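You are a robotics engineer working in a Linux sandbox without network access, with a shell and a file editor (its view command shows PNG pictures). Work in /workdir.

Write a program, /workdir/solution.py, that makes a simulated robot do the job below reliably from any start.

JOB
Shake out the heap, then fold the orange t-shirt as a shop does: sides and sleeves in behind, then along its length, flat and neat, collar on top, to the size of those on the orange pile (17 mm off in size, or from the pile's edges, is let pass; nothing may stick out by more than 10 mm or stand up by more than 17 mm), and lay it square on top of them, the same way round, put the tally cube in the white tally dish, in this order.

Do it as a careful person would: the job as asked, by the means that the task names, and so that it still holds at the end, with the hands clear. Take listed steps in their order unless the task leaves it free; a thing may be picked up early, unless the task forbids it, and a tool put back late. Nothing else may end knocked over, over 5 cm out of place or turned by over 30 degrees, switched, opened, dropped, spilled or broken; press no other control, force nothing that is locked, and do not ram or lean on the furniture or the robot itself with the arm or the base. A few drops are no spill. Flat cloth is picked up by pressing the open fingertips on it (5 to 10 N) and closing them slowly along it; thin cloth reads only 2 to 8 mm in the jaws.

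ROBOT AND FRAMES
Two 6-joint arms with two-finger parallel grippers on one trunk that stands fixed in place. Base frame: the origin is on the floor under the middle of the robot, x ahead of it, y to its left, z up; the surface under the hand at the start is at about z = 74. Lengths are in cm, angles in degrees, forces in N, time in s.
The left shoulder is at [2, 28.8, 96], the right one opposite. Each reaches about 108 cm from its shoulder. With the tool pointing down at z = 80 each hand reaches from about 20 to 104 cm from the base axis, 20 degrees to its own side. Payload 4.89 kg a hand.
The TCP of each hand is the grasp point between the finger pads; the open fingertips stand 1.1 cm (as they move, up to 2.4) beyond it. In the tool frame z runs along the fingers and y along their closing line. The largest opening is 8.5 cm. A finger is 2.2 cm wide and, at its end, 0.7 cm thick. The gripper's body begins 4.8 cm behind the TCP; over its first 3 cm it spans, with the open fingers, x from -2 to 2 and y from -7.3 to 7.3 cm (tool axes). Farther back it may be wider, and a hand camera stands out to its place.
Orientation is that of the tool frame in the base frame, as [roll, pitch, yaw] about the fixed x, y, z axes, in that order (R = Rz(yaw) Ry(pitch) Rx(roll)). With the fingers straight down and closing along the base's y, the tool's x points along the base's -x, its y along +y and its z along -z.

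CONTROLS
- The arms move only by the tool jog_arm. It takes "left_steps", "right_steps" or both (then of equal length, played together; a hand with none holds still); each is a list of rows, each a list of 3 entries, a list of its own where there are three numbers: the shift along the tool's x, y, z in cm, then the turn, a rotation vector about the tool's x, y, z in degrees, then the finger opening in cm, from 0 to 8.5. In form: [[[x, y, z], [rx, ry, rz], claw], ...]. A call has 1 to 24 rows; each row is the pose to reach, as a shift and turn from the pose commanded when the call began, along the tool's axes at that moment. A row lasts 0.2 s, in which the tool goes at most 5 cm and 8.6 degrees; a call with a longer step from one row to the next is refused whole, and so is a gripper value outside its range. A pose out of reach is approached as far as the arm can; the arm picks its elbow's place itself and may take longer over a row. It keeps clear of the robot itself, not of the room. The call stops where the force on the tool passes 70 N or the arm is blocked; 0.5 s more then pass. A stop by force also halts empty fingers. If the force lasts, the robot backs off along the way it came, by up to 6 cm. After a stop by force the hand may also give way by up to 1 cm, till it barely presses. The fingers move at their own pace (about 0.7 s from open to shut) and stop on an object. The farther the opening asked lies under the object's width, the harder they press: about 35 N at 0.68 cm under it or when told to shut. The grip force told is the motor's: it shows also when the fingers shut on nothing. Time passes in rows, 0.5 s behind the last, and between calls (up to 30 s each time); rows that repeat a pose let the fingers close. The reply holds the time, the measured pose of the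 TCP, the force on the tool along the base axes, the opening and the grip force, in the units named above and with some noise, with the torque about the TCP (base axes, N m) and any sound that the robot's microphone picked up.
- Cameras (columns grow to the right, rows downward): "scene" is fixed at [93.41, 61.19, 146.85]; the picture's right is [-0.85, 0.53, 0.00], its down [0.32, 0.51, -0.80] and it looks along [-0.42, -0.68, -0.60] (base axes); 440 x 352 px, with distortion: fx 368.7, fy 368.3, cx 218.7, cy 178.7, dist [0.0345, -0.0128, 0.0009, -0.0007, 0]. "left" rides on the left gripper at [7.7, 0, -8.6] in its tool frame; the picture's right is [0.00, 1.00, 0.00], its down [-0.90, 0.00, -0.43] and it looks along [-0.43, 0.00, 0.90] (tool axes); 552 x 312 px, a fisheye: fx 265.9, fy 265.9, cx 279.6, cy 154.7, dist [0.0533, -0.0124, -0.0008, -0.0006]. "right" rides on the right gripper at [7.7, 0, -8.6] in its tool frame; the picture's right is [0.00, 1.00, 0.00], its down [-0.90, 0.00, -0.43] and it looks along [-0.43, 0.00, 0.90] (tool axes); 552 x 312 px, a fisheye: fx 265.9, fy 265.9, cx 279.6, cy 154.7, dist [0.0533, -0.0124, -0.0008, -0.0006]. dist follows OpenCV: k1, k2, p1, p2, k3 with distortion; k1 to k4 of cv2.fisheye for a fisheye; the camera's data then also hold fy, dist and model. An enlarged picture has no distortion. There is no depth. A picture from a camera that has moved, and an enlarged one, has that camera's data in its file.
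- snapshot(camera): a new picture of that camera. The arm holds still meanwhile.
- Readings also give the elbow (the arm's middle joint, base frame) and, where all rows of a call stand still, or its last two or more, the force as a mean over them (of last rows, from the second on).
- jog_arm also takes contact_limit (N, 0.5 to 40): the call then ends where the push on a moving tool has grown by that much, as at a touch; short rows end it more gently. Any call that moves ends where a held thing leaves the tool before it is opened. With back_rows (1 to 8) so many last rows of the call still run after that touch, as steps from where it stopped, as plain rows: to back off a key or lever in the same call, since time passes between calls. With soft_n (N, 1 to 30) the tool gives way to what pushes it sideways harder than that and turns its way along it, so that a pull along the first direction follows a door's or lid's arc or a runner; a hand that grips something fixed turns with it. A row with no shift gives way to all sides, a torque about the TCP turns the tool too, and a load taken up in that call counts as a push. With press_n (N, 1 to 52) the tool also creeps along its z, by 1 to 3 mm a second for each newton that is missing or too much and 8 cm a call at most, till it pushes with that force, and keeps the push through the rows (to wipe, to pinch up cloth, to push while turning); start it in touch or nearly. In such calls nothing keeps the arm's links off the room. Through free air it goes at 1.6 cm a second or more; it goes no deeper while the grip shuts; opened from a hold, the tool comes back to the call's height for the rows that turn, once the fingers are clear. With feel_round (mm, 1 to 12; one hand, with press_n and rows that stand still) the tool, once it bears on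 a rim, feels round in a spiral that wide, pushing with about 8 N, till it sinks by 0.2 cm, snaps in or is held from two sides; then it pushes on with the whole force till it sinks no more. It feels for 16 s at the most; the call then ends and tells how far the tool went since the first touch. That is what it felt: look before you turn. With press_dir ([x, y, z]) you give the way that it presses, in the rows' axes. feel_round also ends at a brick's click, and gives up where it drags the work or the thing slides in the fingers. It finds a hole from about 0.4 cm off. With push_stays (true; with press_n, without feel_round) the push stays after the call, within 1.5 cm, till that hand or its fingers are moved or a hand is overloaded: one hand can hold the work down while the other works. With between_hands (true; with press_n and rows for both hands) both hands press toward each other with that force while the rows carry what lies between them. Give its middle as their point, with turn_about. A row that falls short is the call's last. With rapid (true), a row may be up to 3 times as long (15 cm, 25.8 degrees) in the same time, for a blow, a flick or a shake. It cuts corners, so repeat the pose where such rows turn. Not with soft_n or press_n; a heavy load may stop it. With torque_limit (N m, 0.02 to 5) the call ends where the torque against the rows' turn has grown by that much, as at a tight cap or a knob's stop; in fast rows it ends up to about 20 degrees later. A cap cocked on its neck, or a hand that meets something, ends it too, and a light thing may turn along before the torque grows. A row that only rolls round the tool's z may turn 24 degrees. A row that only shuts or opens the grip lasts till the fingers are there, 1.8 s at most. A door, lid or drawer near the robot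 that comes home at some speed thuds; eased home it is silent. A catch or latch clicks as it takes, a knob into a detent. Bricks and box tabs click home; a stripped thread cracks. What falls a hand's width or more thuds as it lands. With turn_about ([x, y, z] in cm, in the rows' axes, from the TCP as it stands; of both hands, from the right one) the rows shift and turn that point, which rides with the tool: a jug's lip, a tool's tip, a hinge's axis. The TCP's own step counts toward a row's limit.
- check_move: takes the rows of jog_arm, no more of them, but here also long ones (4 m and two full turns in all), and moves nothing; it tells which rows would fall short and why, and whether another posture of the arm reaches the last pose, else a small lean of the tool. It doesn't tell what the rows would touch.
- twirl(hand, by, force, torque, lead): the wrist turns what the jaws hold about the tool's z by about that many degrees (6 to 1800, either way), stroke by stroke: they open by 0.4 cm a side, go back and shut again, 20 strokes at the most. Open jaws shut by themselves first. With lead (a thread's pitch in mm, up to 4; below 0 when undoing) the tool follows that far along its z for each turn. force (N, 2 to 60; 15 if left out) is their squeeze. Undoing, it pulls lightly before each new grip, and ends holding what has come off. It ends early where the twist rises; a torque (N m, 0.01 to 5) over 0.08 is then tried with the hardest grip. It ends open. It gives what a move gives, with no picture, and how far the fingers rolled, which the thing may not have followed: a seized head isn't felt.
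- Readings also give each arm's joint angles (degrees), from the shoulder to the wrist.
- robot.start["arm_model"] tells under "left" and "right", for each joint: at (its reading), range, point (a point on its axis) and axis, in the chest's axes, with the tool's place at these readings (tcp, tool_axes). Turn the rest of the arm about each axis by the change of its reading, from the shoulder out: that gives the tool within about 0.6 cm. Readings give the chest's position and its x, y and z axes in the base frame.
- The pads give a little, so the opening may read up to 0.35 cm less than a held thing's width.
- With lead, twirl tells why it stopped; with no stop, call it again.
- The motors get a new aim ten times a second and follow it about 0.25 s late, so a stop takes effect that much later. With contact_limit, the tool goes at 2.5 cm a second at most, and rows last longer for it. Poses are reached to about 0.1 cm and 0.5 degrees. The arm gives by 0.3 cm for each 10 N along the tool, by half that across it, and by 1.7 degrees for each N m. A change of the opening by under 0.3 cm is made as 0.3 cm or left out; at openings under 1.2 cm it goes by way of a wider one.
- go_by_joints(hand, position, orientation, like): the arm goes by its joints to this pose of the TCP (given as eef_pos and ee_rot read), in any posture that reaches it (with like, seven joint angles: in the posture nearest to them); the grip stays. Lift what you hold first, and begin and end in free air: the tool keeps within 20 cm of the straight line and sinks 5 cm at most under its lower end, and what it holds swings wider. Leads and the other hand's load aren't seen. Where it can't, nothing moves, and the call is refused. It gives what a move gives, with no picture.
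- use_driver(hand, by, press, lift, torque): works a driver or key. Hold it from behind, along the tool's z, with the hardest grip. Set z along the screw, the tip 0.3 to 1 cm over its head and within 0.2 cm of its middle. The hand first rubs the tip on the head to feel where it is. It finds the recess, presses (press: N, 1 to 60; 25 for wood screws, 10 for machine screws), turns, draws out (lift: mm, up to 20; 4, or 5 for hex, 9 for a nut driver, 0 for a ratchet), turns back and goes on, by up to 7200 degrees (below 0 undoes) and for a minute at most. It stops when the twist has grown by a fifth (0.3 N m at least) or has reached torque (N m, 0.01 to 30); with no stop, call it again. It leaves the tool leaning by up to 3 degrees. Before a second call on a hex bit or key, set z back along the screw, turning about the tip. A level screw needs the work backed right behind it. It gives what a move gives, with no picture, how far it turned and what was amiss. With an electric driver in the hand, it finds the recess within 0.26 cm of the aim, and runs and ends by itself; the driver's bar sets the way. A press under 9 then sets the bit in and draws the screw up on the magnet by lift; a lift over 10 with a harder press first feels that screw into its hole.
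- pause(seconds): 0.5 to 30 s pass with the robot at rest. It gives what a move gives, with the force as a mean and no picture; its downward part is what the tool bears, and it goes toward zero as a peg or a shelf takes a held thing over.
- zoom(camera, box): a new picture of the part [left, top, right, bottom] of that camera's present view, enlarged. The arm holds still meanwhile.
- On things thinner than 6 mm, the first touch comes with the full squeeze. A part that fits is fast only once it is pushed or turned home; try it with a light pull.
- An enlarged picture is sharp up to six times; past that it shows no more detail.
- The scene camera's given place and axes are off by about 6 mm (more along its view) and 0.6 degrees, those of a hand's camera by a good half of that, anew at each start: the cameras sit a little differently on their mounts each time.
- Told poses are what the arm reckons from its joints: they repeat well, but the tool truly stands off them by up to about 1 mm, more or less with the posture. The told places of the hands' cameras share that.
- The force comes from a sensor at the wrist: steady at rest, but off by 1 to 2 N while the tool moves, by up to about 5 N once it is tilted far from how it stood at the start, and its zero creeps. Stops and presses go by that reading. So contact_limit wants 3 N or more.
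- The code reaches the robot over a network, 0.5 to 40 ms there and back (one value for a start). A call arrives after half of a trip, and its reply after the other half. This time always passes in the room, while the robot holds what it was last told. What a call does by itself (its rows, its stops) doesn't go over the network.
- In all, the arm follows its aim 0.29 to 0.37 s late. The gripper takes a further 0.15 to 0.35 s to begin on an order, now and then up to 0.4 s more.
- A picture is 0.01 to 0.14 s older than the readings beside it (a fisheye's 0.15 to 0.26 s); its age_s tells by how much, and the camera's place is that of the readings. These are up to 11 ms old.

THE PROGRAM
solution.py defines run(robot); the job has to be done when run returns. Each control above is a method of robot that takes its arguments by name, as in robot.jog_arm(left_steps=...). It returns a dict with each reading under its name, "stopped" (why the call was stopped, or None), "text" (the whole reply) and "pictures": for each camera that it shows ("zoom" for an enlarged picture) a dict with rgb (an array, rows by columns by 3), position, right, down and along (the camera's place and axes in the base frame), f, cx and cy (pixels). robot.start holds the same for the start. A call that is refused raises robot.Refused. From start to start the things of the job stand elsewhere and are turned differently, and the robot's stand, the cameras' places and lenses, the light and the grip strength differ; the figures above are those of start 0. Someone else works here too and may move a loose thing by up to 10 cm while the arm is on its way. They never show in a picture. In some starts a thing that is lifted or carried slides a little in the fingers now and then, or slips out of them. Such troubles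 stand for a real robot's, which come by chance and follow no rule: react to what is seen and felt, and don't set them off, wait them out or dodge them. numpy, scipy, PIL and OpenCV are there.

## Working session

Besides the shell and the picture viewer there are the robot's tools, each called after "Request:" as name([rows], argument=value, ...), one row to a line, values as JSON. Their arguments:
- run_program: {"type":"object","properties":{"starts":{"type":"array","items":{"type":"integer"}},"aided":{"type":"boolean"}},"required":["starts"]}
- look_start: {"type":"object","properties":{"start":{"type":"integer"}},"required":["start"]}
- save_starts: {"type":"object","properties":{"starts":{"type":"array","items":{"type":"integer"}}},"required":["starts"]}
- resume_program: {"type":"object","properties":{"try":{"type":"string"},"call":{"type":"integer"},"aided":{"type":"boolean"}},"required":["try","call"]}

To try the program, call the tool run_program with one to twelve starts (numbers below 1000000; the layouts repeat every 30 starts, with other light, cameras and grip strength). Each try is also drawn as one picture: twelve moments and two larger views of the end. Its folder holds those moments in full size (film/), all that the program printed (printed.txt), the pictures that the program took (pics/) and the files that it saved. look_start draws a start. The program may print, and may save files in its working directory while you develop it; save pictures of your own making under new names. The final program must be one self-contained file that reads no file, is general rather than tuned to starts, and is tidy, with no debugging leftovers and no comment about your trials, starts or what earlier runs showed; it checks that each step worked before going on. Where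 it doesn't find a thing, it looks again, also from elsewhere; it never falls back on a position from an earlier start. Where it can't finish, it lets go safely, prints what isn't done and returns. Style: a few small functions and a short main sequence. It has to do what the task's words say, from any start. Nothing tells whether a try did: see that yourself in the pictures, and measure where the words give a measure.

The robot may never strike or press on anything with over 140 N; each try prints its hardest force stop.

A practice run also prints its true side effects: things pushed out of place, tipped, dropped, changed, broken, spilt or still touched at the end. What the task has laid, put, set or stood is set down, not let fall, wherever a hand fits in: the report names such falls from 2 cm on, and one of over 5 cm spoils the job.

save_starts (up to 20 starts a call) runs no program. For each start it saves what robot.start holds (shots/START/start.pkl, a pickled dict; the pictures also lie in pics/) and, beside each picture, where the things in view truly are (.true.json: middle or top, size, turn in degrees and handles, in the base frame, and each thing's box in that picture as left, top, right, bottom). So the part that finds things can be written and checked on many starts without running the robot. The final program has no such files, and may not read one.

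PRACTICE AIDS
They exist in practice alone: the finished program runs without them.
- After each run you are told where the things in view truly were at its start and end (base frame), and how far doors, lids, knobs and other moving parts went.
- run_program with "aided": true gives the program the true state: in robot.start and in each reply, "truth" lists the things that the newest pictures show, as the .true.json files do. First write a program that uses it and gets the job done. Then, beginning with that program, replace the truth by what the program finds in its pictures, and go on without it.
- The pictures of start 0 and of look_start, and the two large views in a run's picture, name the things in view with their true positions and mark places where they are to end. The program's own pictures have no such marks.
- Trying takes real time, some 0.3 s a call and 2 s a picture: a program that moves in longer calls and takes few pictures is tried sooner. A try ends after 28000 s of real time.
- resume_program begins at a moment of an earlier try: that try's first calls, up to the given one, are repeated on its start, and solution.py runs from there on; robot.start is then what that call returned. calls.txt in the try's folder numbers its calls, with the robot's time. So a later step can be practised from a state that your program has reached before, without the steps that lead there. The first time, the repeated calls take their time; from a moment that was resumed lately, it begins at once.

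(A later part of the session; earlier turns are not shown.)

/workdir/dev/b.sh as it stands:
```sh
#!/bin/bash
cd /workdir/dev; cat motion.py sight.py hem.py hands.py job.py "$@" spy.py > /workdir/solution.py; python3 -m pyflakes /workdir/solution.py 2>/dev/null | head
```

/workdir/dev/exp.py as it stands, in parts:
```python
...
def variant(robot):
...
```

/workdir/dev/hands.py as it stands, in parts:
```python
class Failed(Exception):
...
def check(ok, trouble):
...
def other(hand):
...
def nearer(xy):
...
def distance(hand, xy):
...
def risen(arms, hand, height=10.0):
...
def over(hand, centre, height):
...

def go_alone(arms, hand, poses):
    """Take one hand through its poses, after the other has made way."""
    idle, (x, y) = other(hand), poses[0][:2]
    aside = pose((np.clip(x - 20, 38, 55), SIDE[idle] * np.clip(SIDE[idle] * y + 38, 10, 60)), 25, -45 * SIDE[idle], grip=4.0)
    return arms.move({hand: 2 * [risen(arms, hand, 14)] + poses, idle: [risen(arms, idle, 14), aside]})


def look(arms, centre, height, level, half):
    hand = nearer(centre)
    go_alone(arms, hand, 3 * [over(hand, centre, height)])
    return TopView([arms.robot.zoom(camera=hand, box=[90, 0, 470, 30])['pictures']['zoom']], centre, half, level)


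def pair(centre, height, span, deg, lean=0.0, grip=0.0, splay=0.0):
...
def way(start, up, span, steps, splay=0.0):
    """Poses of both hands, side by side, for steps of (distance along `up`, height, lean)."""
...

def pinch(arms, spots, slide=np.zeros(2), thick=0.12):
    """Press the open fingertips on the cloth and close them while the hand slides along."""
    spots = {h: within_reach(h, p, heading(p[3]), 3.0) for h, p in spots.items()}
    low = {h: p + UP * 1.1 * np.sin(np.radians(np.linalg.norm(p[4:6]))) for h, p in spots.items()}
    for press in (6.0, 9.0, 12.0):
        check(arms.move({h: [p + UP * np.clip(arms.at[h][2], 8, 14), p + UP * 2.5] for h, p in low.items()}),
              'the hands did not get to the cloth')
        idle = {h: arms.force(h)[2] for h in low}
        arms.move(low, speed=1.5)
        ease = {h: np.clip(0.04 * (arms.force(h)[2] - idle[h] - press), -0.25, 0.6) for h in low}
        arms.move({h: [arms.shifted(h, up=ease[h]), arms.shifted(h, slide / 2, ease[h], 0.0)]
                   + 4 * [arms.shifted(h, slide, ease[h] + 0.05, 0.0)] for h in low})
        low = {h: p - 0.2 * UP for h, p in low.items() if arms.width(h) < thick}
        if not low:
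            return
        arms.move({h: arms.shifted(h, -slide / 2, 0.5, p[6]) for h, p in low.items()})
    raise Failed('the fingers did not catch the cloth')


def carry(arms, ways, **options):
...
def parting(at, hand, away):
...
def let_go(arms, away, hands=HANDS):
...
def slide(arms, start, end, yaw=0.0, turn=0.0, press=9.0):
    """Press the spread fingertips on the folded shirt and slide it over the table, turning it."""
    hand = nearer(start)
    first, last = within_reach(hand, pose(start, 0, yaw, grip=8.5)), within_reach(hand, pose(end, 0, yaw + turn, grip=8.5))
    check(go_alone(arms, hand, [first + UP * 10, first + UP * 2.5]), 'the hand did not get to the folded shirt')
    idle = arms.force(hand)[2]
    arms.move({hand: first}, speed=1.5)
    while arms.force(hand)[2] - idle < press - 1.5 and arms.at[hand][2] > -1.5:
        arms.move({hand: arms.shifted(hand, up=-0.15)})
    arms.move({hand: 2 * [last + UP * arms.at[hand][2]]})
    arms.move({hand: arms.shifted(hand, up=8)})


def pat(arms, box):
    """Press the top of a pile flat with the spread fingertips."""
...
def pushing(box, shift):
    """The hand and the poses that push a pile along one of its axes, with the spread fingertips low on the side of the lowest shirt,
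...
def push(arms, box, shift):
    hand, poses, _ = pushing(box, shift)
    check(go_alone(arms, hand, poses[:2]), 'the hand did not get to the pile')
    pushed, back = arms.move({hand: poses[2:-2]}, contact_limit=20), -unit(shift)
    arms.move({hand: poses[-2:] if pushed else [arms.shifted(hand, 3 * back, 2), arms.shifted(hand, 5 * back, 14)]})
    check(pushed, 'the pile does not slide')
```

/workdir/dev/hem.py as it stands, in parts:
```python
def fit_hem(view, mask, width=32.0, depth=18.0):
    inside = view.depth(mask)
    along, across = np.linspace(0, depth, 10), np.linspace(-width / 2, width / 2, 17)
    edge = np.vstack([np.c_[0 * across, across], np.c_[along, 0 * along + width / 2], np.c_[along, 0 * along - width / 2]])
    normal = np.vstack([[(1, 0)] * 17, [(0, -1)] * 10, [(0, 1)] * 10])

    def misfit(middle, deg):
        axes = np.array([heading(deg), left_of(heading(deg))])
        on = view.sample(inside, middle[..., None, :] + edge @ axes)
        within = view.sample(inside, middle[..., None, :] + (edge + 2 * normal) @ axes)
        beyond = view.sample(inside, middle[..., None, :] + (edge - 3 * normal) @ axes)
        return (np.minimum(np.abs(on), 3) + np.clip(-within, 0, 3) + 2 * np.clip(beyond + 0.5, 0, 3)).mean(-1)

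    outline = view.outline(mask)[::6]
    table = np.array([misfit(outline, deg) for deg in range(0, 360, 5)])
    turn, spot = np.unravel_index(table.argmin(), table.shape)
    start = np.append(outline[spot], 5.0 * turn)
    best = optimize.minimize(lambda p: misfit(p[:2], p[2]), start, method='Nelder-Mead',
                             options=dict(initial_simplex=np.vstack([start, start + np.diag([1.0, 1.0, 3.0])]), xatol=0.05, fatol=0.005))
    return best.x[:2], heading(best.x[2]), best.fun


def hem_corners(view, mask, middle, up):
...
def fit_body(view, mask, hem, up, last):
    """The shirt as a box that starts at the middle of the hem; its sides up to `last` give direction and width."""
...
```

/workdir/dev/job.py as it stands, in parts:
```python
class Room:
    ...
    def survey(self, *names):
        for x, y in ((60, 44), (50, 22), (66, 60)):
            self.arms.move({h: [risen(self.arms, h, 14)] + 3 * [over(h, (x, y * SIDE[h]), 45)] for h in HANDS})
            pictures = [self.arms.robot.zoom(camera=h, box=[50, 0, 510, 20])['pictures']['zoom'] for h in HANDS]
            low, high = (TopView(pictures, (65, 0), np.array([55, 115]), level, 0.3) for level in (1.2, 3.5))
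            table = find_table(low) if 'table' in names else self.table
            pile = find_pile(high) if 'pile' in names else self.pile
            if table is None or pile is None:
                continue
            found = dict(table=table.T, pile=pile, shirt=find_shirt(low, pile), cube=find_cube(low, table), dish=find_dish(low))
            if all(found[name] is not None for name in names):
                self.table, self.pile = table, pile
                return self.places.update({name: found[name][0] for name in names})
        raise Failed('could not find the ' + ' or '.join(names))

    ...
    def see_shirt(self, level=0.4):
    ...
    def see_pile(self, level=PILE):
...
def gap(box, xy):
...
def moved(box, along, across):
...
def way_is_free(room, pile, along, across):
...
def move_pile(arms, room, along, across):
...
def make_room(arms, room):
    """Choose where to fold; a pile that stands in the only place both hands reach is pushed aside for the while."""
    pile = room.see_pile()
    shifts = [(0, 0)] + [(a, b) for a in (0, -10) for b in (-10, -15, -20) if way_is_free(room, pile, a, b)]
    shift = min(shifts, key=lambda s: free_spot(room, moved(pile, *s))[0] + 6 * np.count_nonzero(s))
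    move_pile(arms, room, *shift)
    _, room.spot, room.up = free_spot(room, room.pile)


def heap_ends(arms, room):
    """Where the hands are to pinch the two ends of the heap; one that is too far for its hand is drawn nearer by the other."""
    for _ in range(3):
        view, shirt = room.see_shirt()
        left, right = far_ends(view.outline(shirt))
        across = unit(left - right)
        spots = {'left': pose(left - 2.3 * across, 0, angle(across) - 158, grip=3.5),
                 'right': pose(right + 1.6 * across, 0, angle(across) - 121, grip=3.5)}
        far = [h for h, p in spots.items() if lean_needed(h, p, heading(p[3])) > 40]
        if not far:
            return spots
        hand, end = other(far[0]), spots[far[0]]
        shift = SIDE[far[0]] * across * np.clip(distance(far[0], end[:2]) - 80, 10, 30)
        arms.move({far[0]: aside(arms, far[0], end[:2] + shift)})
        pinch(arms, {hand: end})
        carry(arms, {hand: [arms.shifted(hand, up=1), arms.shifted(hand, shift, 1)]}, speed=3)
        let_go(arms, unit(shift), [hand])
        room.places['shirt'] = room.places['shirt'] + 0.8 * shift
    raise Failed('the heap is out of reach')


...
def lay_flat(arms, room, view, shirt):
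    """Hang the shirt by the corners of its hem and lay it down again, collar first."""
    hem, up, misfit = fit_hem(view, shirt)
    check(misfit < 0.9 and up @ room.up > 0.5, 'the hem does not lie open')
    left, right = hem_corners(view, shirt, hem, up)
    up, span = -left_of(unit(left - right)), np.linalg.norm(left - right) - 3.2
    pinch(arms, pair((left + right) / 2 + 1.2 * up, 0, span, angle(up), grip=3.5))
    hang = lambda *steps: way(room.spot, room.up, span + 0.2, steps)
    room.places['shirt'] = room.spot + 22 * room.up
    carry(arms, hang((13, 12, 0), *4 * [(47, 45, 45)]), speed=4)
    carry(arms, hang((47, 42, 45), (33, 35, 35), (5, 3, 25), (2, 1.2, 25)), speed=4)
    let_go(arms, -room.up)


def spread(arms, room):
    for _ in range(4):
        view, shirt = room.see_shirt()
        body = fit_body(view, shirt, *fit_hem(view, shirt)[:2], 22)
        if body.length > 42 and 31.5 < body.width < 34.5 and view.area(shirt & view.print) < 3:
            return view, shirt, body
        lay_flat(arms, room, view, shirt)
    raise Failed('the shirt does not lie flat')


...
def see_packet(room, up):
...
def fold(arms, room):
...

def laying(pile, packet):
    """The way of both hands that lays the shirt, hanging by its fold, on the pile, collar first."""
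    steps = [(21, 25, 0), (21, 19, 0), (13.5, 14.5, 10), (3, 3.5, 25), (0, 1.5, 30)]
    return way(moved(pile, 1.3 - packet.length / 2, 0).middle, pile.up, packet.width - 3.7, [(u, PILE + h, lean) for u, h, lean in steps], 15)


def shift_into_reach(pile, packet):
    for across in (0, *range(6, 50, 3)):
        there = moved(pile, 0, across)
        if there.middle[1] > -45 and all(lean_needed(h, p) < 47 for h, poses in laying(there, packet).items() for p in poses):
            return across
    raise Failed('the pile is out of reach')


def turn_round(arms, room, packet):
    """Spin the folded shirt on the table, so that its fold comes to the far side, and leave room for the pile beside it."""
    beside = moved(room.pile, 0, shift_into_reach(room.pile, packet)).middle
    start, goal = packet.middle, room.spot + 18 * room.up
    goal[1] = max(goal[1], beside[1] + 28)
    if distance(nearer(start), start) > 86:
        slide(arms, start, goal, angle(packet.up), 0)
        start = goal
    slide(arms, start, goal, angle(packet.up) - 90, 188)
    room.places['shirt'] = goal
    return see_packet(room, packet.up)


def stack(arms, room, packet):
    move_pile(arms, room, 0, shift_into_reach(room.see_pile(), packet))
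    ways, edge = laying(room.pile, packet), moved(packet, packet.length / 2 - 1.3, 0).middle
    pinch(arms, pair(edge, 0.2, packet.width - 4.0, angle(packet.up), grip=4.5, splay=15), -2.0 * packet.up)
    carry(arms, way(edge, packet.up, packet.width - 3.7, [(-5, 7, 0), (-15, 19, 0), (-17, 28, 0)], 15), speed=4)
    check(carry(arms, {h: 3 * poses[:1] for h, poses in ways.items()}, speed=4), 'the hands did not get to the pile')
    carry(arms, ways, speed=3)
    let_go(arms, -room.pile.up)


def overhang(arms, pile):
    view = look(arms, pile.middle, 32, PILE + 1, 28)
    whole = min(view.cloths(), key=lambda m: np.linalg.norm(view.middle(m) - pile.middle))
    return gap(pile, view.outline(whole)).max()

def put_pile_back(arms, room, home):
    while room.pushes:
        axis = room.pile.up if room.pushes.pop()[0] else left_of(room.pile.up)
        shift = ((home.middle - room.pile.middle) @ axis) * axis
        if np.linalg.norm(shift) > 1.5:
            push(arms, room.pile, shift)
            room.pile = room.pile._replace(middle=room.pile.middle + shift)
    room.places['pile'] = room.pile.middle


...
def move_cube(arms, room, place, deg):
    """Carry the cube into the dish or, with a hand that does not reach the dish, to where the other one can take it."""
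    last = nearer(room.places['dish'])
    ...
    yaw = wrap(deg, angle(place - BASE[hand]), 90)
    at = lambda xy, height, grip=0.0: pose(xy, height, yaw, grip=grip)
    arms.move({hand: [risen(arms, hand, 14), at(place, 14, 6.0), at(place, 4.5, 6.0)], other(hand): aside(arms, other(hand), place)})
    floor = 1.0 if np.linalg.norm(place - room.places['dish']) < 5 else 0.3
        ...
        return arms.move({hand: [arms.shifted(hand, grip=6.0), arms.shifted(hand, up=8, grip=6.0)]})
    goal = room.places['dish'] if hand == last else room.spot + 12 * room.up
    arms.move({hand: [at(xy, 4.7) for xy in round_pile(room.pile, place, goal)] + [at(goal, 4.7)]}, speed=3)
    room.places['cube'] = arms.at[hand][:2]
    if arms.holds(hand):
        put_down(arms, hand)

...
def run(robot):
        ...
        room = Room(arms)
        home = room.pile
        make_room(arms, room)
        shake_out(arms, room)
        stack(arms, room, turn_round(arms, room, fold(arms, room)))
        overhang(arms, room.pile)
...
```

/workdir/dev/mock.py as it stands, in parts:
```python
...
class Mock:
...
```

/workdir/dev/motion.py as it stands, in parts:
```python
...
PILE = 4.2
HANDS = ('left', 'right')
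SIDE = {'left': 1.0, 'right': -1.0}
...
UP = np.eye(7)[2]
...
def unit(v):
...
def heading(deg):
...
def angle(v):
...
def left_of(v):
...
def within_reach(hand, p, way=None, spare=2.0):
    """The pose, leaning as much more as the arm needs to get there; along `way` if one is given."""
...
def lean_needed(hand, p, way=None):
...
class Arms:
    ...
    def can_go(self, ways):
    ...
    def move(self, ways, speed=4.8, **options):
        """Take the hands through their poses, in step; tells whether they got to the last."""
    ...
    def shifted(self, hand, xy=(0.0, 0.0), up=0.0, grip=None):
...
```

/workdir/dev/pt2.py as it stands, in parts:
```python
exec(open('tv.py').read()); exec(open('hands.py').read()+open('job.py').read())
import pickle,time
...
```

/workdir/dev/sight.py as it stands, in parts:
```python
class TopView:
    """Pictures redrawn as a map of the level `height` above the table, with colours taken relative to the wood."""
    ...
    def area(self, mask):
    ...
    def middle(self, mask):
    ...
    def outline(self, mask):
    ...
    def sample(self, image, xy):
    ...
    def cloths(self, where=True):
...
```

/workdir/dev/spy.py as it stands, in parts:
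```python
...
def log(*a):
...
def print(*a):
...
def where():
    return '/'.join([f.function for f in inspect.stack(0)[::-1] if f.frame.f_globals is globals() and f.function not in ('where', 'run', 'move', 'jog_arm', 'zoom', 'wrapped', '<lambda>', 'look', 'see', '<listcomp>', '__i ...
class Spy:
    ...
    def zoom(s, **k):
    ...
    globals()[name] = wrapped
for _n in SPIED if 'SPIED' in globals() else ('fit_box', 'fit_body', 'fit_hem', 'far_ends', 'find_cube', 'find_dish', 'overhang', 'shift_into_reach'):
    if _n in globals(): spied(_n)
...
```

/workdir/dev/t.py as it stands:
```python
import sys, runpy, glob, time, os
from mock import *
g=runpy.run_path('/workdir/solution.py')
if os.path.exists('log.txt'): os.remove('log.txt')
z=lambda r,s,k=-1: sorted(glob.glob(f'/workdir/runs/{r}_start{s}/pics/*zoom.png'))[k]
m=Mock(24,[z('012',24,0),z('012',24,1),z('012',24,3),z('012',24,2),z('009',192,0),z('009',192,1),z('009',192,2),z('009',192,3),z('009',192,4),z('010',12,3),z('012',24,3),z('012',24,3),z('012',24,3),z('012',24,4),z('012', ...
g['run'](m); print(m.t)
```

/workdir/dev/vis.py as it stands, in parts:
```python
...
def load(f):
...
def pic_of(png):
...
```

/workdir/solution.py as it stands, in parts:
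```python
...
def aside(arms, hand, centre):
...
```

```bash
cd /workdir/dev; python3 - <<'E'
def edit(name, pairs):
    s=open(name).read()
    for a,b in pairs:
        assert s.count(a)==1,(a,s.count(a)); s=s.replace(a,b)
    open(name,'w').write(s)
edit('hem.py',[('def fit_hem(view, mask, width=32.0, depth=18.0):','def fit_hem(view, mask, up=(1, 0), width=32.0, depth=18.0):'),
('''    table = np.array([misfit(outline, deg) for deg in range(0, 360, 5)])
''','''    turns = angle(up) + np.arange(-50.0, 51, 5)
    table = np.array([misfit(outline, deg) for deg in turns])
'''),('np.append(outline[spot], 5.0 * turn)','np.append(outline[spot], turns[turn])')])
s=open('job.py').read()
a=s.index('def laying('); b=s.index('def put_pile_back(')
s=s[:a]+'''def laying(pile, packet):
    """The way of both hands that lays the shirt, hanging by its fold, on the pile, collar first."""
    steps = [(20, 25, 0), (20, 19, 0), (13, 14.5, 0), (3, 3.9, 4), (0, 1.9, 5)]
    return way(moved(pile, 3.4 - packet.length / 2, -0.4).middle, pile.up, packet.width - 3.7, [(u, PILE + h, lean) for u, h, lean in steps], 15)


def can_lay(arms, pile, packet):
    ways = laying(pile, packet)
    ends = {h: poses[-1] for h, poses in ways.items()}
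    return (all(lean_needed(h, p) < 47 for h in HANDS for p in ways[h])
            and arms.can_go({h: ways[h] + parting(ends, h, -pile.up) for h in HANDS}))


def shift_into_reach(arms, room, packet):
    """The shortest push, along and across the pile, after which both hands can lay the shirt on it."""
    pile = room.see_pile()
    go_together(arms, pair(room.spot + 10 * room.up, 29, 24, 0, grip=4.5, splay=15))
    for along, across in sorted(((a, b) for a in (0, 10) for b in (0, *range(6, 60, 3))), key=sum):
        if along or across:
            cramped = across and pushing(moved(pile, along, 0), across * left_of(pile.up))[2]
            if cramped or not way_is_free(room, pile, along, across):
                continue
        if can_lay(arms, moved(pile, along, across - 1.5 * bool(across)), packet):
            return along, across
    raise Failed('the pile is out of reach')


def turn_round(arms, room, packet, pile):
    """Spin the folded shirt on the table, so that its fold comes to the far side and it lies well to the left of `pile`."""
    start, goal = packet.middle, room.spot + 18 * room.up
    goal[1] = max(goal[1], pile.middle[1] + 28)
    if distance(nearer(start), start) > 86:
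        slide(arms, start, goal, angle(packet.up), 0)
        start = goal
    slide(arms, start, goal, angle(packet.up) - 90, 190)
    room.places['shirt'] = goal


def stack(arms, room, packet):
    shift = shift_into_reach(arms, room, packet)
    turn_round(arms, room, packet, moved(room.pile, *shift))
    room.see_pile()
    move_pile(arms, room, *shift)
    packet = see_packet(room, packet.up)
    ways, edge = laying(room.pile, packet), moved(packet, packet.length / 2 - 1.3, 0).middle
    pinch(arms, pair(edge, 0.2, packet.width - 4.0, angle(packet.up), -6, 4.5, 15), -2.0 * packet.up, 0.42)
    carry(arms, way(edge, packet.up, packet.width - 3.7, [(-5, 7, 0), (-15, 19, 0), (-17, 28, 0)], 15), speed=4)
    check(carry(arms, {h: 3 * poses[:1] for h, poses in ways.items()}, speed=4) and carry(arms, ways, speed=3), 'the hands did not get to the pile')
    let_go(arms, -room.pile.up)
    pat(arms, room.pile)


def overhang(arms, pile):
    view = look(arms, pile.middle, 32, PILE + 1, 28)
    whole = min(view.cloths(), key=lambda m: np.linalg.norm(view.middle(m) - pile.middle))
    return gap(pile, view.outline(whole)).max()


'''+s[b:]
open('job.py','w').write(s)
edit('job.py',[
("fit_hem(view, shirt)\n    check(misfit < 0.9 and up @ room.up > 0.5,","fit_hem(view, shirt, room.up)\n    check(misfit < 1.0,"),
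("*fit_hem(view, shirt)[:2]","*fit_hem(view, shirt, room.up)[:2]"),
("        arms.move({far[0]: aside(arms, far[0], end[:2] + shift)})\n","        go_alone(arms, hand, [end + 14 * UP])\n"),
("arms.move({hand: [risen(arms, hand, 14), at(place, 14, 6.0), at(place, 4.5, 6.0)], other(hand): aside(arms, other(hand), place)})","go_alone(arms, hand, [at(place, 14, 6.0), at(place, 4.5, 6.0)])"),
("self.arms.move({h: [risen(self.arms, h, 14)] + 3 * [over(h, (x, y * SIDE[h]), 45)] for h in HANDS})","go_together(self.arms, {h: over(h, (x, y * SIDE[h]), 45) for h in HANDS})"),
("        home = room.pile\n        make_room","        home = room.see_pile()\n        make_room"),
("    pile = room.see_pile()\n    shifts","    pile = room.pile\n    shifts"),
("stack(arms, room, turn_round(arms, room, fold(arms, room)))","stack(arms, room, fold(arms, room))"),
])
edit('hands.py',[('''def look(''','''def go_together(arms, poses):
    arms.move({h: [risen(arms, h, 14)] + 3 * [poses[h]] for h in HANDS})


def look(''')])
E
grep -n "aside" job.py hands.py; sed -n '/^def heap_ends/,/^def shake_out/p' job.py
```

```text
job.py:105:    """Choose where to fold; a pile that stands in the only place both hands reach is pushed aside for the while."""
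hands.py:36:    aside = pose((np.clip(x - 20, 38, 55), SIDE[idle] * np.clip(SIDE[idle] * y + 38, 10, 60)), 25, -45 * SIDE[idle], grip=4.0)
hands.py:37:    return arms.move({hand: 2 * [risen(arms, hand, 14)] + poses, idle: [risen(arms, idle, 14), aside]})
def heap_ends(arms, room):
    """Where the hands are to pinch the two ends of the heap; one that is too far for its hand is drawn nearer by the other."""
    for _ in range(3):
        view, shirt = room.see_shirt()
        left, right = far_ends(view.outline(shirt))
        across = unit(left - right)
        spots = {'left': pose(left - 2.3 * across, 0, angle(across) - 158, grip=3.5),
                 'right': pose(right + 1.6 * across, 0, angle(across) - 121, grip=3.5)}
        far = [h for h, p in spots.items() if lean_needed(h, p, heading(p[3])) > 40]
        if not far:
            return spots
        hand, end = other(far[0]), spots[far[0]]
        shift = SIDE[far[0]] * across * np.clip(distance(far[0], end[:2]) - 80, 10, 30)
        go_alone(arms, hand, [end + 14 * UP])
        pinch(arms, {hand: end})
        carry(arms, {hand: [arms.shifted(hand, up=1), arms.shifted(hand, shift, 1)]}, speed=3)
        let_go(arms, unit(shift), [hand])
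        room.places['shirt'] = room.places['shirt'] + 0.8 * shift
    raise Failed('the heap is out of reach')


def shake_out(arms, room):
```

```bash
cd /workdir; ls runs/017_start4; python3 - <<'E'
import glob,re,numpy as np
for d in sorted(glob.glob('/workdir/runs/01[2-9]_start*')):
    try: L=open(d+'/log.txt').read().split('\n')
    except: continue
    def seq(key,n=1): 
        out=[]
        for l in L:
            if '= '+key in l:
                m=re.search(r'\[(-?[\d.]+), (-?[\d.]+)\]',l)
                if m: out.append((float(m.group(1)),float(m.group(2))))
        return np.array(out)
    D=seq('find_dish'); C=seq('find_cube')
    o=[]
    if len(D)>1: o.append('dish %.1f'%np.linalg.norm(D-D[0],axis=1).max())
    if len(C)>1: o.append('cube %.1f n%d'%(np.linalg.norm(C[1]-C[0]),len(C)))
    if o: print(d.split('/')[-1],*o,end=' | ')
E
```

```text
calls.txt
film
film.png
log.txt
pics
printed.txt
solution.py
013_start4 dish 1.2 cube 0.3 n3 | 014_start0 dish 1.5 cube 0.2 n7 | 014_start12 dish 1.3 cube 0.2 n7 | 014_start17 dish 0.4 cube 0.5 n4 | 014_start19 dish 1.3 cube 0.6 n3 | 014_start25 dish 0.7 cube 0.3 n4 | 014_start29 dish 0.1 cube 0.3 n4 | 014_start5 dish 0.3 cube 0.2 n6 | 014_start6 dish 0.0 cube 0.0 n2 | 017_start0 dish 1.4 cube 0.2 n4 | 017_start1 dish 0.6 cube 0.1 n4 | 017_start18 dish 0.6 cube 0.1 n5 | 017_start20 dish 0.8 cube 0.2 n4 | 017_start24 dish 1.2 cube 0.2 n3 | 017_start26 dish 0.9 cube 0.4 n5 | 017_start4 dish 1.2 cube 0.4 n5 | 017_start5 dish 0.3 cube 0.2 n4 | 017_start6 dish 0.4 cube 0.1 n4 | 017_start8 dish 0.9 cube 0.1 n4 | 
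```

```bash
cd /workdir; python3 - <<'E'
import glob,re,numpy as np,json,os
for d in sorted(glob.glob('/workdir/runs/01[2-9]_start*')):
    s=d.split('start')[-1]
    try: L=open(d+'/log.txt').read().split('\n'); T={t['name']:t for t in json.load(open(f'/workdir/shots/{s}/pics/000_scene.true.json'))['things']}
    except Exception as e: continue
    def seq(key):
        out=[]
        for l in L:
            if '= '+key in l:
                m=re.search(r'\[(-?[\d.]+), (-?[\d.]+)\]',l)
                if m: out.append((float(m.group(1)),float(m.group(2))))
        return np.array(out)
    o=[]
    for key,n in (('find_dish','white tally dish'),('find_cube','tally cube')):
        D=seq(key)
        if len(D) and n in T:
            e=np.linalg.norm(D[0]-np.array((T[n].get('centre') or T[n]['top'])[:2]))
            if e>2: o.append(f'{key} {e:.1f}')
    Z=[l for l in L if 'ZOOM' in l and ('survey' in l or 'heap' in l or 'make_room' in l) and '[[[' in l]
    if Z and 'orange t-shirt' in T:
        c=[np.array(eval(re.search(r'ZOOM \d+ \[(\[\[.*?\]\])',l).group(1))) for l in Z[:5]]
        e=[np.abs(x-np.array(T['orange t-shirt']['own_corners']))[:,:2].max() for x in c]
        if max(e)>1: o.append('heap '+str(np.round(e,1)))
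    if o: print(d.split('/')[-1],*o)
E
grep -il "someone\|moved by\|co-worker" runs/*/calls.txt runs/*/printed.txt | head
```

```text
014_start0 heap [ 0.   0.  58.3 58.3 58.3]
014_start12 heap [ 0.   0.  67.5 67.5 67.5]
014_start5 heap [ 0.   0.  51.2 51.2]
014_start6 heap [ 0.   0.  35.4 35.4]
017_start18 heap [ 0.   0.   0.   0.  64.3]
019_start342 find_dish 2.1
```

```bash
cd /workdir/dev; python3 - <<'E'
def edit(name, pairs):
    s=open(name).read()
    for a,b in pairs:
        assert s.count(a)==1,(a,s.count(a)); s=s.replace(a,b)
    open(name,'w').write(s)
edit('hands.py',[('''def go_alone(arms, hand, poses):
    """Take one hand through its poses, after the other has made way."""
    idle, (x, y) = other(hand), poses[0][:2]
''','''def go_alone(arms, hand, poses, later=None):
    """Take one hand through its poses, after the other has made way for these and for a `later` place."""
    idle = other(hand)
    x, y = max((p[:2] for p in (poses[0], later) if p is not None), key=lambda xy: SIDE[idle] * xy[1])
'''),
("[first + UP * 10, first + UP * 2.5]), 'the hand","[first + UP * 10, first + UP * 2.5], end), 'the hand"),
("go_alone(arms, hand, poses[:2])","go_alone(arms, hand, poses[:2], poses[-3])"),
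('''def look(arms, centre, height, level, half):
    hand = nearer(centre)
    go_alone(arms, hand, 3 * [over(hand, centre, height)])
    return TopView([arms.robot.zoom(camera=hand, box=[90, 0, 470, 30])['pictures']['zoom']], centre, half, level)
''','''def picture(arms, hand, margin=90):
    return arms.robot.zoom(camera=hand, box=[margin, 0, 560 - margin, 30])['pictures']['zoom']


def look(arms, centre, height, level, half):
    hand = nearer(centre)
    go_alone(arms, hand, 3 * [over(hand, centre, height)])
    return TopView([picture(arms, hand)], centre, half, level)
'''),
("def pinch(arms, spots, slide=np.zeros(2), thick=0.12):","def pinch(arms, spots, slides=np.zeros(2), thick=0.12):"),
("    low = {h: p + UP * 1.1","    slide = slides if isinstance(slides, dict) else dict.fromkeys(HANDS, slides)\n    low = {h: p + UP * 1.1"),
("arms.shifted(h, slide / 2, ease[h], 0.0)","arms.shifted(h, slide[h] / 2, ease[h], 0.0)"),
("arms.shifted(h, slide, ease[h] + 0.05, 0.0)","arms.shifted(h, slide[h], ease[h] + 0.05, 0.0)"),
("arms.shifted(h, -slide / 2, 0.5, p[6])","arms.shifted(h, -slide[h] / 2, 0.5, p[6])"),
])
edit('job.py',[("go_alone(arms, hand, [end + 14 * UP])","go_alone(arms, hand, [end + 14 * UP], end[:2] + shift)"),
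("[self.arms.robot.zoom(camera=h, box=[50, 0, 510, 20])['pictures']['zoom'] for h in HANDS]","[picture(self.arms, h, 50) for h in HANDS]"),
('''def heap_ends(arms, room):''','''def unmoved(arms, hand, view, mask):
    """How well what the hand sees right under it agrees with an earlier view."""
    now = TopView([picture(arms, hand)], arms.at[hand][:2], 5)
    return np.mean((now.orange | now.print) == view.sample(mask.astype(float), now.xy).round())


def heap_ends(arms, room):'''),
('''    for _ in range(3):
        view, shirt = room.see_shirt()
        left, right = far''','''    for _ in range(5):
        view, shirt = room.see_shirt()
        left, right = far'''),
('''        if not far:
            return spots
''','''        if not far:
            go_together(arms, {h: within_reach(h, p, heading(p[3]), 3.0) + 10 * UP for h, p in spots.items()})
            if min(unmoved(arms, h, view, shirt) for h in HANDS) > 0.0:
                return spots
            continue
'''),
('''    go_alone(arms, hand, [at(place, 14, 6.0), at(place, 4.5, 6.0)])
''','''    goal = room.places['dish'] if hand == last else room.spot + 12 * room.up
    go_alone(arms, hand, [at(place, 14, 6.0), at(place, 4.5, 6.0)], goal)
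'''),
('''    goal = room.places['dish'] if hand == last else room.spot + 12 * room.up
    arms.move({hand: [at(xy''','''    arms.move({hand: [at(xy'''),
])
edit('spy.py',[("'overhang', 'shift_into_reach')","'overhang', 'shift_into_reach', 'unmoved')"),("'look', 'see',","'look', 'picture', 'go_alone', 'go_together', '<genexpr>', 'see',")])
E
cat > mkvar.py <<'E'
import sys,json,numpy as np
V={tuple(np.round(json.load(open(f'/workdir/shots/{s}/pics/000_scene.json'))['position'],1).tolist()):k for k,s in enumerate(sys.argv[1:])}
s=open('var.py').read().split('\n',1)[1]; open('var.py','w').write(f'VAR={V}\n'+s); print(V)
E
python3 mkvar.py 5 6 13 18 26 22 11 19 2 8 7 27
cat > exp0.py <<'E'


def shake_out(arms, room):
    spots = heap_ends(arms, room)
    pinch(arms, spots)
    span = min(np.linalg.norm(spots['left'][:2] - spots['right'][:2]) + 4, 44.0)
    hang = lambda span, *steps: way(room.spot, room.up, span, steps)
    room.places['shirt'] = room.spot + 21 * room.up
    carry(arms, {h: [arms.shifted(h, up=8), arms.shifted(h, up=20)] + p for h, p in hang(span, (5, 33, 0), (-3, 37, 0)).items()})
    taut = not carry(arms, hang(45, (-3, 37, 0)), contact_limit=5)
    span = np.linalg.norm(arms.at['left'][:2] - arms.at['right'][:2]) - 2 * taut
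    carry(arms, hang(span - 1, *[(-3, height, 0) for height in (33, 40, 33, 40, 35, 35)]), speed=14, rapid=True)
    first = ([(-1, 32, 0), (15, 25, 0)], [(-3, 30, 0), (0, 26, 0), (9, 19, 0), (22, 9, -10)], [(-7, 32, 0), (-6, 21, 0), (8, 14, 0), (22, 7, -10)])[VV // 4]
    carry(arms, hang(span, *first, (33, 3, -20), (35, 1.2, -20)), speed=4)
    let_go(arms, room.up)


def lay_flat(arms, room, view, shirt):
    hem, up, misfit = fit_hem(view, shirt, room.up)
    check(misfit < 1.0, 'the hem does not lie open')
    left, right = hem_corners(view, shirt, hem, up)
    up = -left_of(unit(left - right)); n = left_of(up)
    inset, side, turn, grip, s_up, s_in = ((1.2, 1.6, 0, 3.5, 0, 0), (0.5, 1.6, 0, 3.5, 1.7, 0), (1.4, 1.2, 90, 3.5, 0, 1.7), (1.0, 1.0, 135, 3.5, 1.2, 1.2))[VV % 4]
    span = np.linalg.norm(left - right) - 2 * side
    extra = {h: np.eye(7)[3] * turn * SIDE[h] for h in HANDS}
    pinch(arms, {h: p + extra[h] for h, p in pair((left + right) / 2 + inset * up, 0, span, angle(up), grip=grip).items()}, {h: s_up * up - SIDE[h] * s_in * n for h in HANDS})
    hang = lambda *steps: {h: [p + extra[h] for p in ps] for h, ps in way(room.spot, room.up, span - 2 * s_in + 0.2, steps).items()}
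    room.places['shirt'] = room.spot + 22 * room.up
    carry(arms, hang((13, 12, 0), *4 * [(47, 45, 45)]), speed=4)
    carry(arms, hang((47, 42, 45), (33, 35, 35), (5, 3, 25), (2, 1.2, 25)), speed=4)
    let_go(arms, -room.up)


def spread(arms, room):
    for k in range(4):
        view, shirt = room.see_shirt()
        body = fit_body(view, shirt, *fit_hem(view, shirt, room.up)[:2], 22)
        if k >= 2 and body.length > 38 and 29 < body.width < 34.5 and view.area(shirt & view.print) < 3:
            return view, shirt, body
        lay_flat(arms, room, view, shirt)
    raise Failed('the shirt does not lie flat')


_slide, _job = slide, run
def slide(arms, start, end, yaw=0.0, turn=0.0):
    _slide(arms, start, end, yaw, turn, (7, 10, 14)[VV % 3])


def run(robot):
    global VV
    VV = variant(robot); log('VARIANT', VV)
    _job(robot)
E
cat var.py exp0.py > exp.py; ./b.sh exp.py; sed -i "s/m=Mock(24,\[.*/m=Mock(24,[z('012',24,0),z('012',24,1),z('012',24,3),z('012',24,2),z('012',24,2),z('012',24,2),z('009',192,0),z('009',192,1),z('009',192,1),z('009',192,2),z('009',192,3),z('009',192,4),z('012',24,3),z('012',24,3),z('012',24,3),z('010',12,3),z('012',24,3),z('012',24,3),z('012',24,3),z('012',24,4),z('012',24,4),z('012',24,5)])/" t.py; python3 t.py; cut -c1-150 log.txt | tail -12
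```

```text
{(74.7, 2.6, 191.5): 0, (24.7, 11.2, 194.6): 1, (93.6, 134.2, 187.0): 2, (62.2, 2.3, 191.8): 3, (27.3, -33.0, 201.7): 4, (15.0, 69.1, 110.6): 5, (94.2, -6.0, 225.6): 6, (73.1, 46.7, 168.2): 7, (81.5, 2.1, 194.8): 8, (70.8, 36.5, 188.4): 9, (66.6, -7.2, 194.7): 10, (87.2, 47.1, 175.5): 11}
Not finished: the hem does not lie open
65.30000000000001
[   2] #28 fold/spread/lay_flat/carry t 53.4 l [49.8, 9.9, 1.2, -90.0, 25.0, -0.0] F[0.0, 0.0, 0.0] w0.3 r [49.8, -18.6, 1.2, 90.0, 25.0, 0.0] F[0.0, 
[   2] #29 fold/spread/lay_flat/let_go t 54.1 l [49.8, 9.9, 1.4, -90.0, 25.0, -0.0] F[0.0, 0.0, 0.0] w3.0 r [49.8, -18.6, 1.4, 90.0, 25.0, 0.0] F[0.0,
[   2] #30 fold/spread/lay_flat/let_go t 55.2 l [45.8, 13.4, 8.4, -90.0, 25.0, -0.0] F[0.0, 0.0, 0.0] w3.0 r [45.8, -22.1, 8.4, 90.0, 25.0, 0.0] F[0.0
[   2] #31 fold/spread/see_shirt t 60.3 l [55.0, 32.8, 25.0, -45.0, 0.0, -0.0] F[0.0, 0.0, 0.0] w4.0 r [75.7, -5.2, 36.0, 0.0, 0.0, -0.0] F[0.0, 0.0, 
[   2] #32 fold/spread/see_shirt ZOOM 8
[   2] #33 fold/spread/see_shirt t 64.6 l [75.4, 3.5, 36.0, -0.0, 0.0, -0.0] F[0.0, 0.0, 0.0] w8.5 r [55.0, -34.5, 25.0, 45.0, 0.0, 0.0] F[0.0, 0.0, 0
[   2] #34 fold/spread/see_shirt ZOOM 9
[   2]   = fit_hem [45.42, -2.95] [1.0, -0.0] 2.26
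[   2]   = fit_body [45.36, 0.4] [1.0, -0.02] 44.13 25.5
[   3]   = fit_hem [45.42, -2.95] [1.0, -0.0] 2.26
[   3] PRINT Not finished: the hem does not lie open
[   3] #35  t 65.3 l [75.4, 3.5, 36.0, -0.0, 0.0, -0.0] F[0.0, 0.0, 0.0] w8.5 r [55.0, -34.5, 25.0, 45.0, 0.0, 0.0] F[0.0, 0.0, 0.0] w4.0 
```

```bash
cd /workdir/dev; cat > t.py <<'E'
import sys, runpy, glob, time, os, inspect, re
from mock import *
g=runpy.run_path('/workdir/solution.py')
if os.path.exists('log.txt'): os.remove('log.txt')
run,s=('017',24)
zs=sorted(glob.glob(f'/workdir/runs/{run}_start{s}/pics/*zoom.png'))
Z=[(m.group(1),zs[int(m.group(2))]) for m in re.finditer(r'#\d+ (\S*) ZOOM (\d+)',open(f'/workdir/runs/{run}_start{s}/log.txt').read())]
count={}
def zoom(camera,box):
    F=[f.function for f in inspect.stack(0)]
    for key,pat in (('survey','survey'),('unmoved','heap_ends'),('heap_ends','heap_ends'),('spread','spread'),('see_packet','see_packet'),('fold','fold/see_shirt'),('move_pile','move_pile'),('see_pile','make_room'),('overhang','overhang'),('see_dish','see_dish'),('see_cube','see_cube'),('stereo','overhang')):
        if key in F:
            c=[f for w,f in Z if pat in w]; k=count[key]=count.get(key,-1)+1
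            return dict(pictures=dict(zoom=pic_of(c[k%2 if key=='survey' else min(k,len(c)-1)])))
    raise Exception(F)
m=Mock(s,[]); m.zoom=zoom; m.start['pictures']['scene']['position']=np.array(json.load(open(f'/workdir/shots/{sys.argv[1] if sys.argv[1:] else s}/pics/000_scene.json'))['position'])
_j=m.jog_arm
def jog(**k):
    r=_j(**k); F=[f.function for f in inspect.stack(0)]
    for h in ('left','right'):
        if r[h+'_width']<=0.3: r[h+'_width']=2.5 if 'move_cube' in F else 0.6
    return r
m.jog_arm=jog
g['run'](m); print(m.t)
E
for v in 5 6 13 18; do python3 t.py $v; done;  grep -v "^\[ *[0-9]*\] #" log.txt | cut -c1-150 | tail -22
```

```text
260.19999999999993
260.19999999999993
257.5999999999999
261.99999999999994
[   1]   = unmoved 0.98
[   2]   = fit_hem [54.19, -3.18] [1.0, -0.05] 0.3
[   2]   = fit_body [53.95, -3.19] [1.0, -0.05] 31.15 32.01
[   2]   = fit_hem [54.19, -3.18] [1.0, -0.05] 0.3
[   2]   = fit_hem [48.19, -3.99] [1.0, -0.02] 0.31
[   2]   = fit_body [48.23, -4.31] [1.0, 0.03] 43.02 32.72
[   2]   = fit_hem [48.19, -3.99] [1.0, -0.02] 0.31
[   2]   = fit_hem [48.19, -3.99] [1.0, -0.02] 0.31
[   2]   = fit_body [48.23, -4.31] [1.0, 0.03] 43.02 32.72
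[   3]   = fit_body [47.26, -5.23] [1.0, 0.04] 43.96 18.46
[   3]   = fit_box [79.68, -4.01] [1.0, 0.02] 21.32 18.22
[   3]   = fit_box [67.15, -54.34] [0.98, -0.22] 21.3 17.34
[   3]   = shift_into_reach 0 30
[   3]   = fit_box [67.15, -54.33] [0.98, -0.22] 21.31 17.34
[   3]   = fit_box [72.66, -28.35] [0.99, -0.16] 21.3 17.27
[   3]   = fit_box [65.69, 0.87] [1.0, -0.09] 21.34 18.38
[   4]   = overhang 1.6
[   4]   = overhang 1.32
[   4]   = find_dish [81.5, -78.0] 5.5
[   4]   = find_cube [60.28, 19.94] 63.44
[   4]   = find_dish [81.3, -77.9] 5.5
[   4]   = find_cube [82.06, -78.01] 63.43
```

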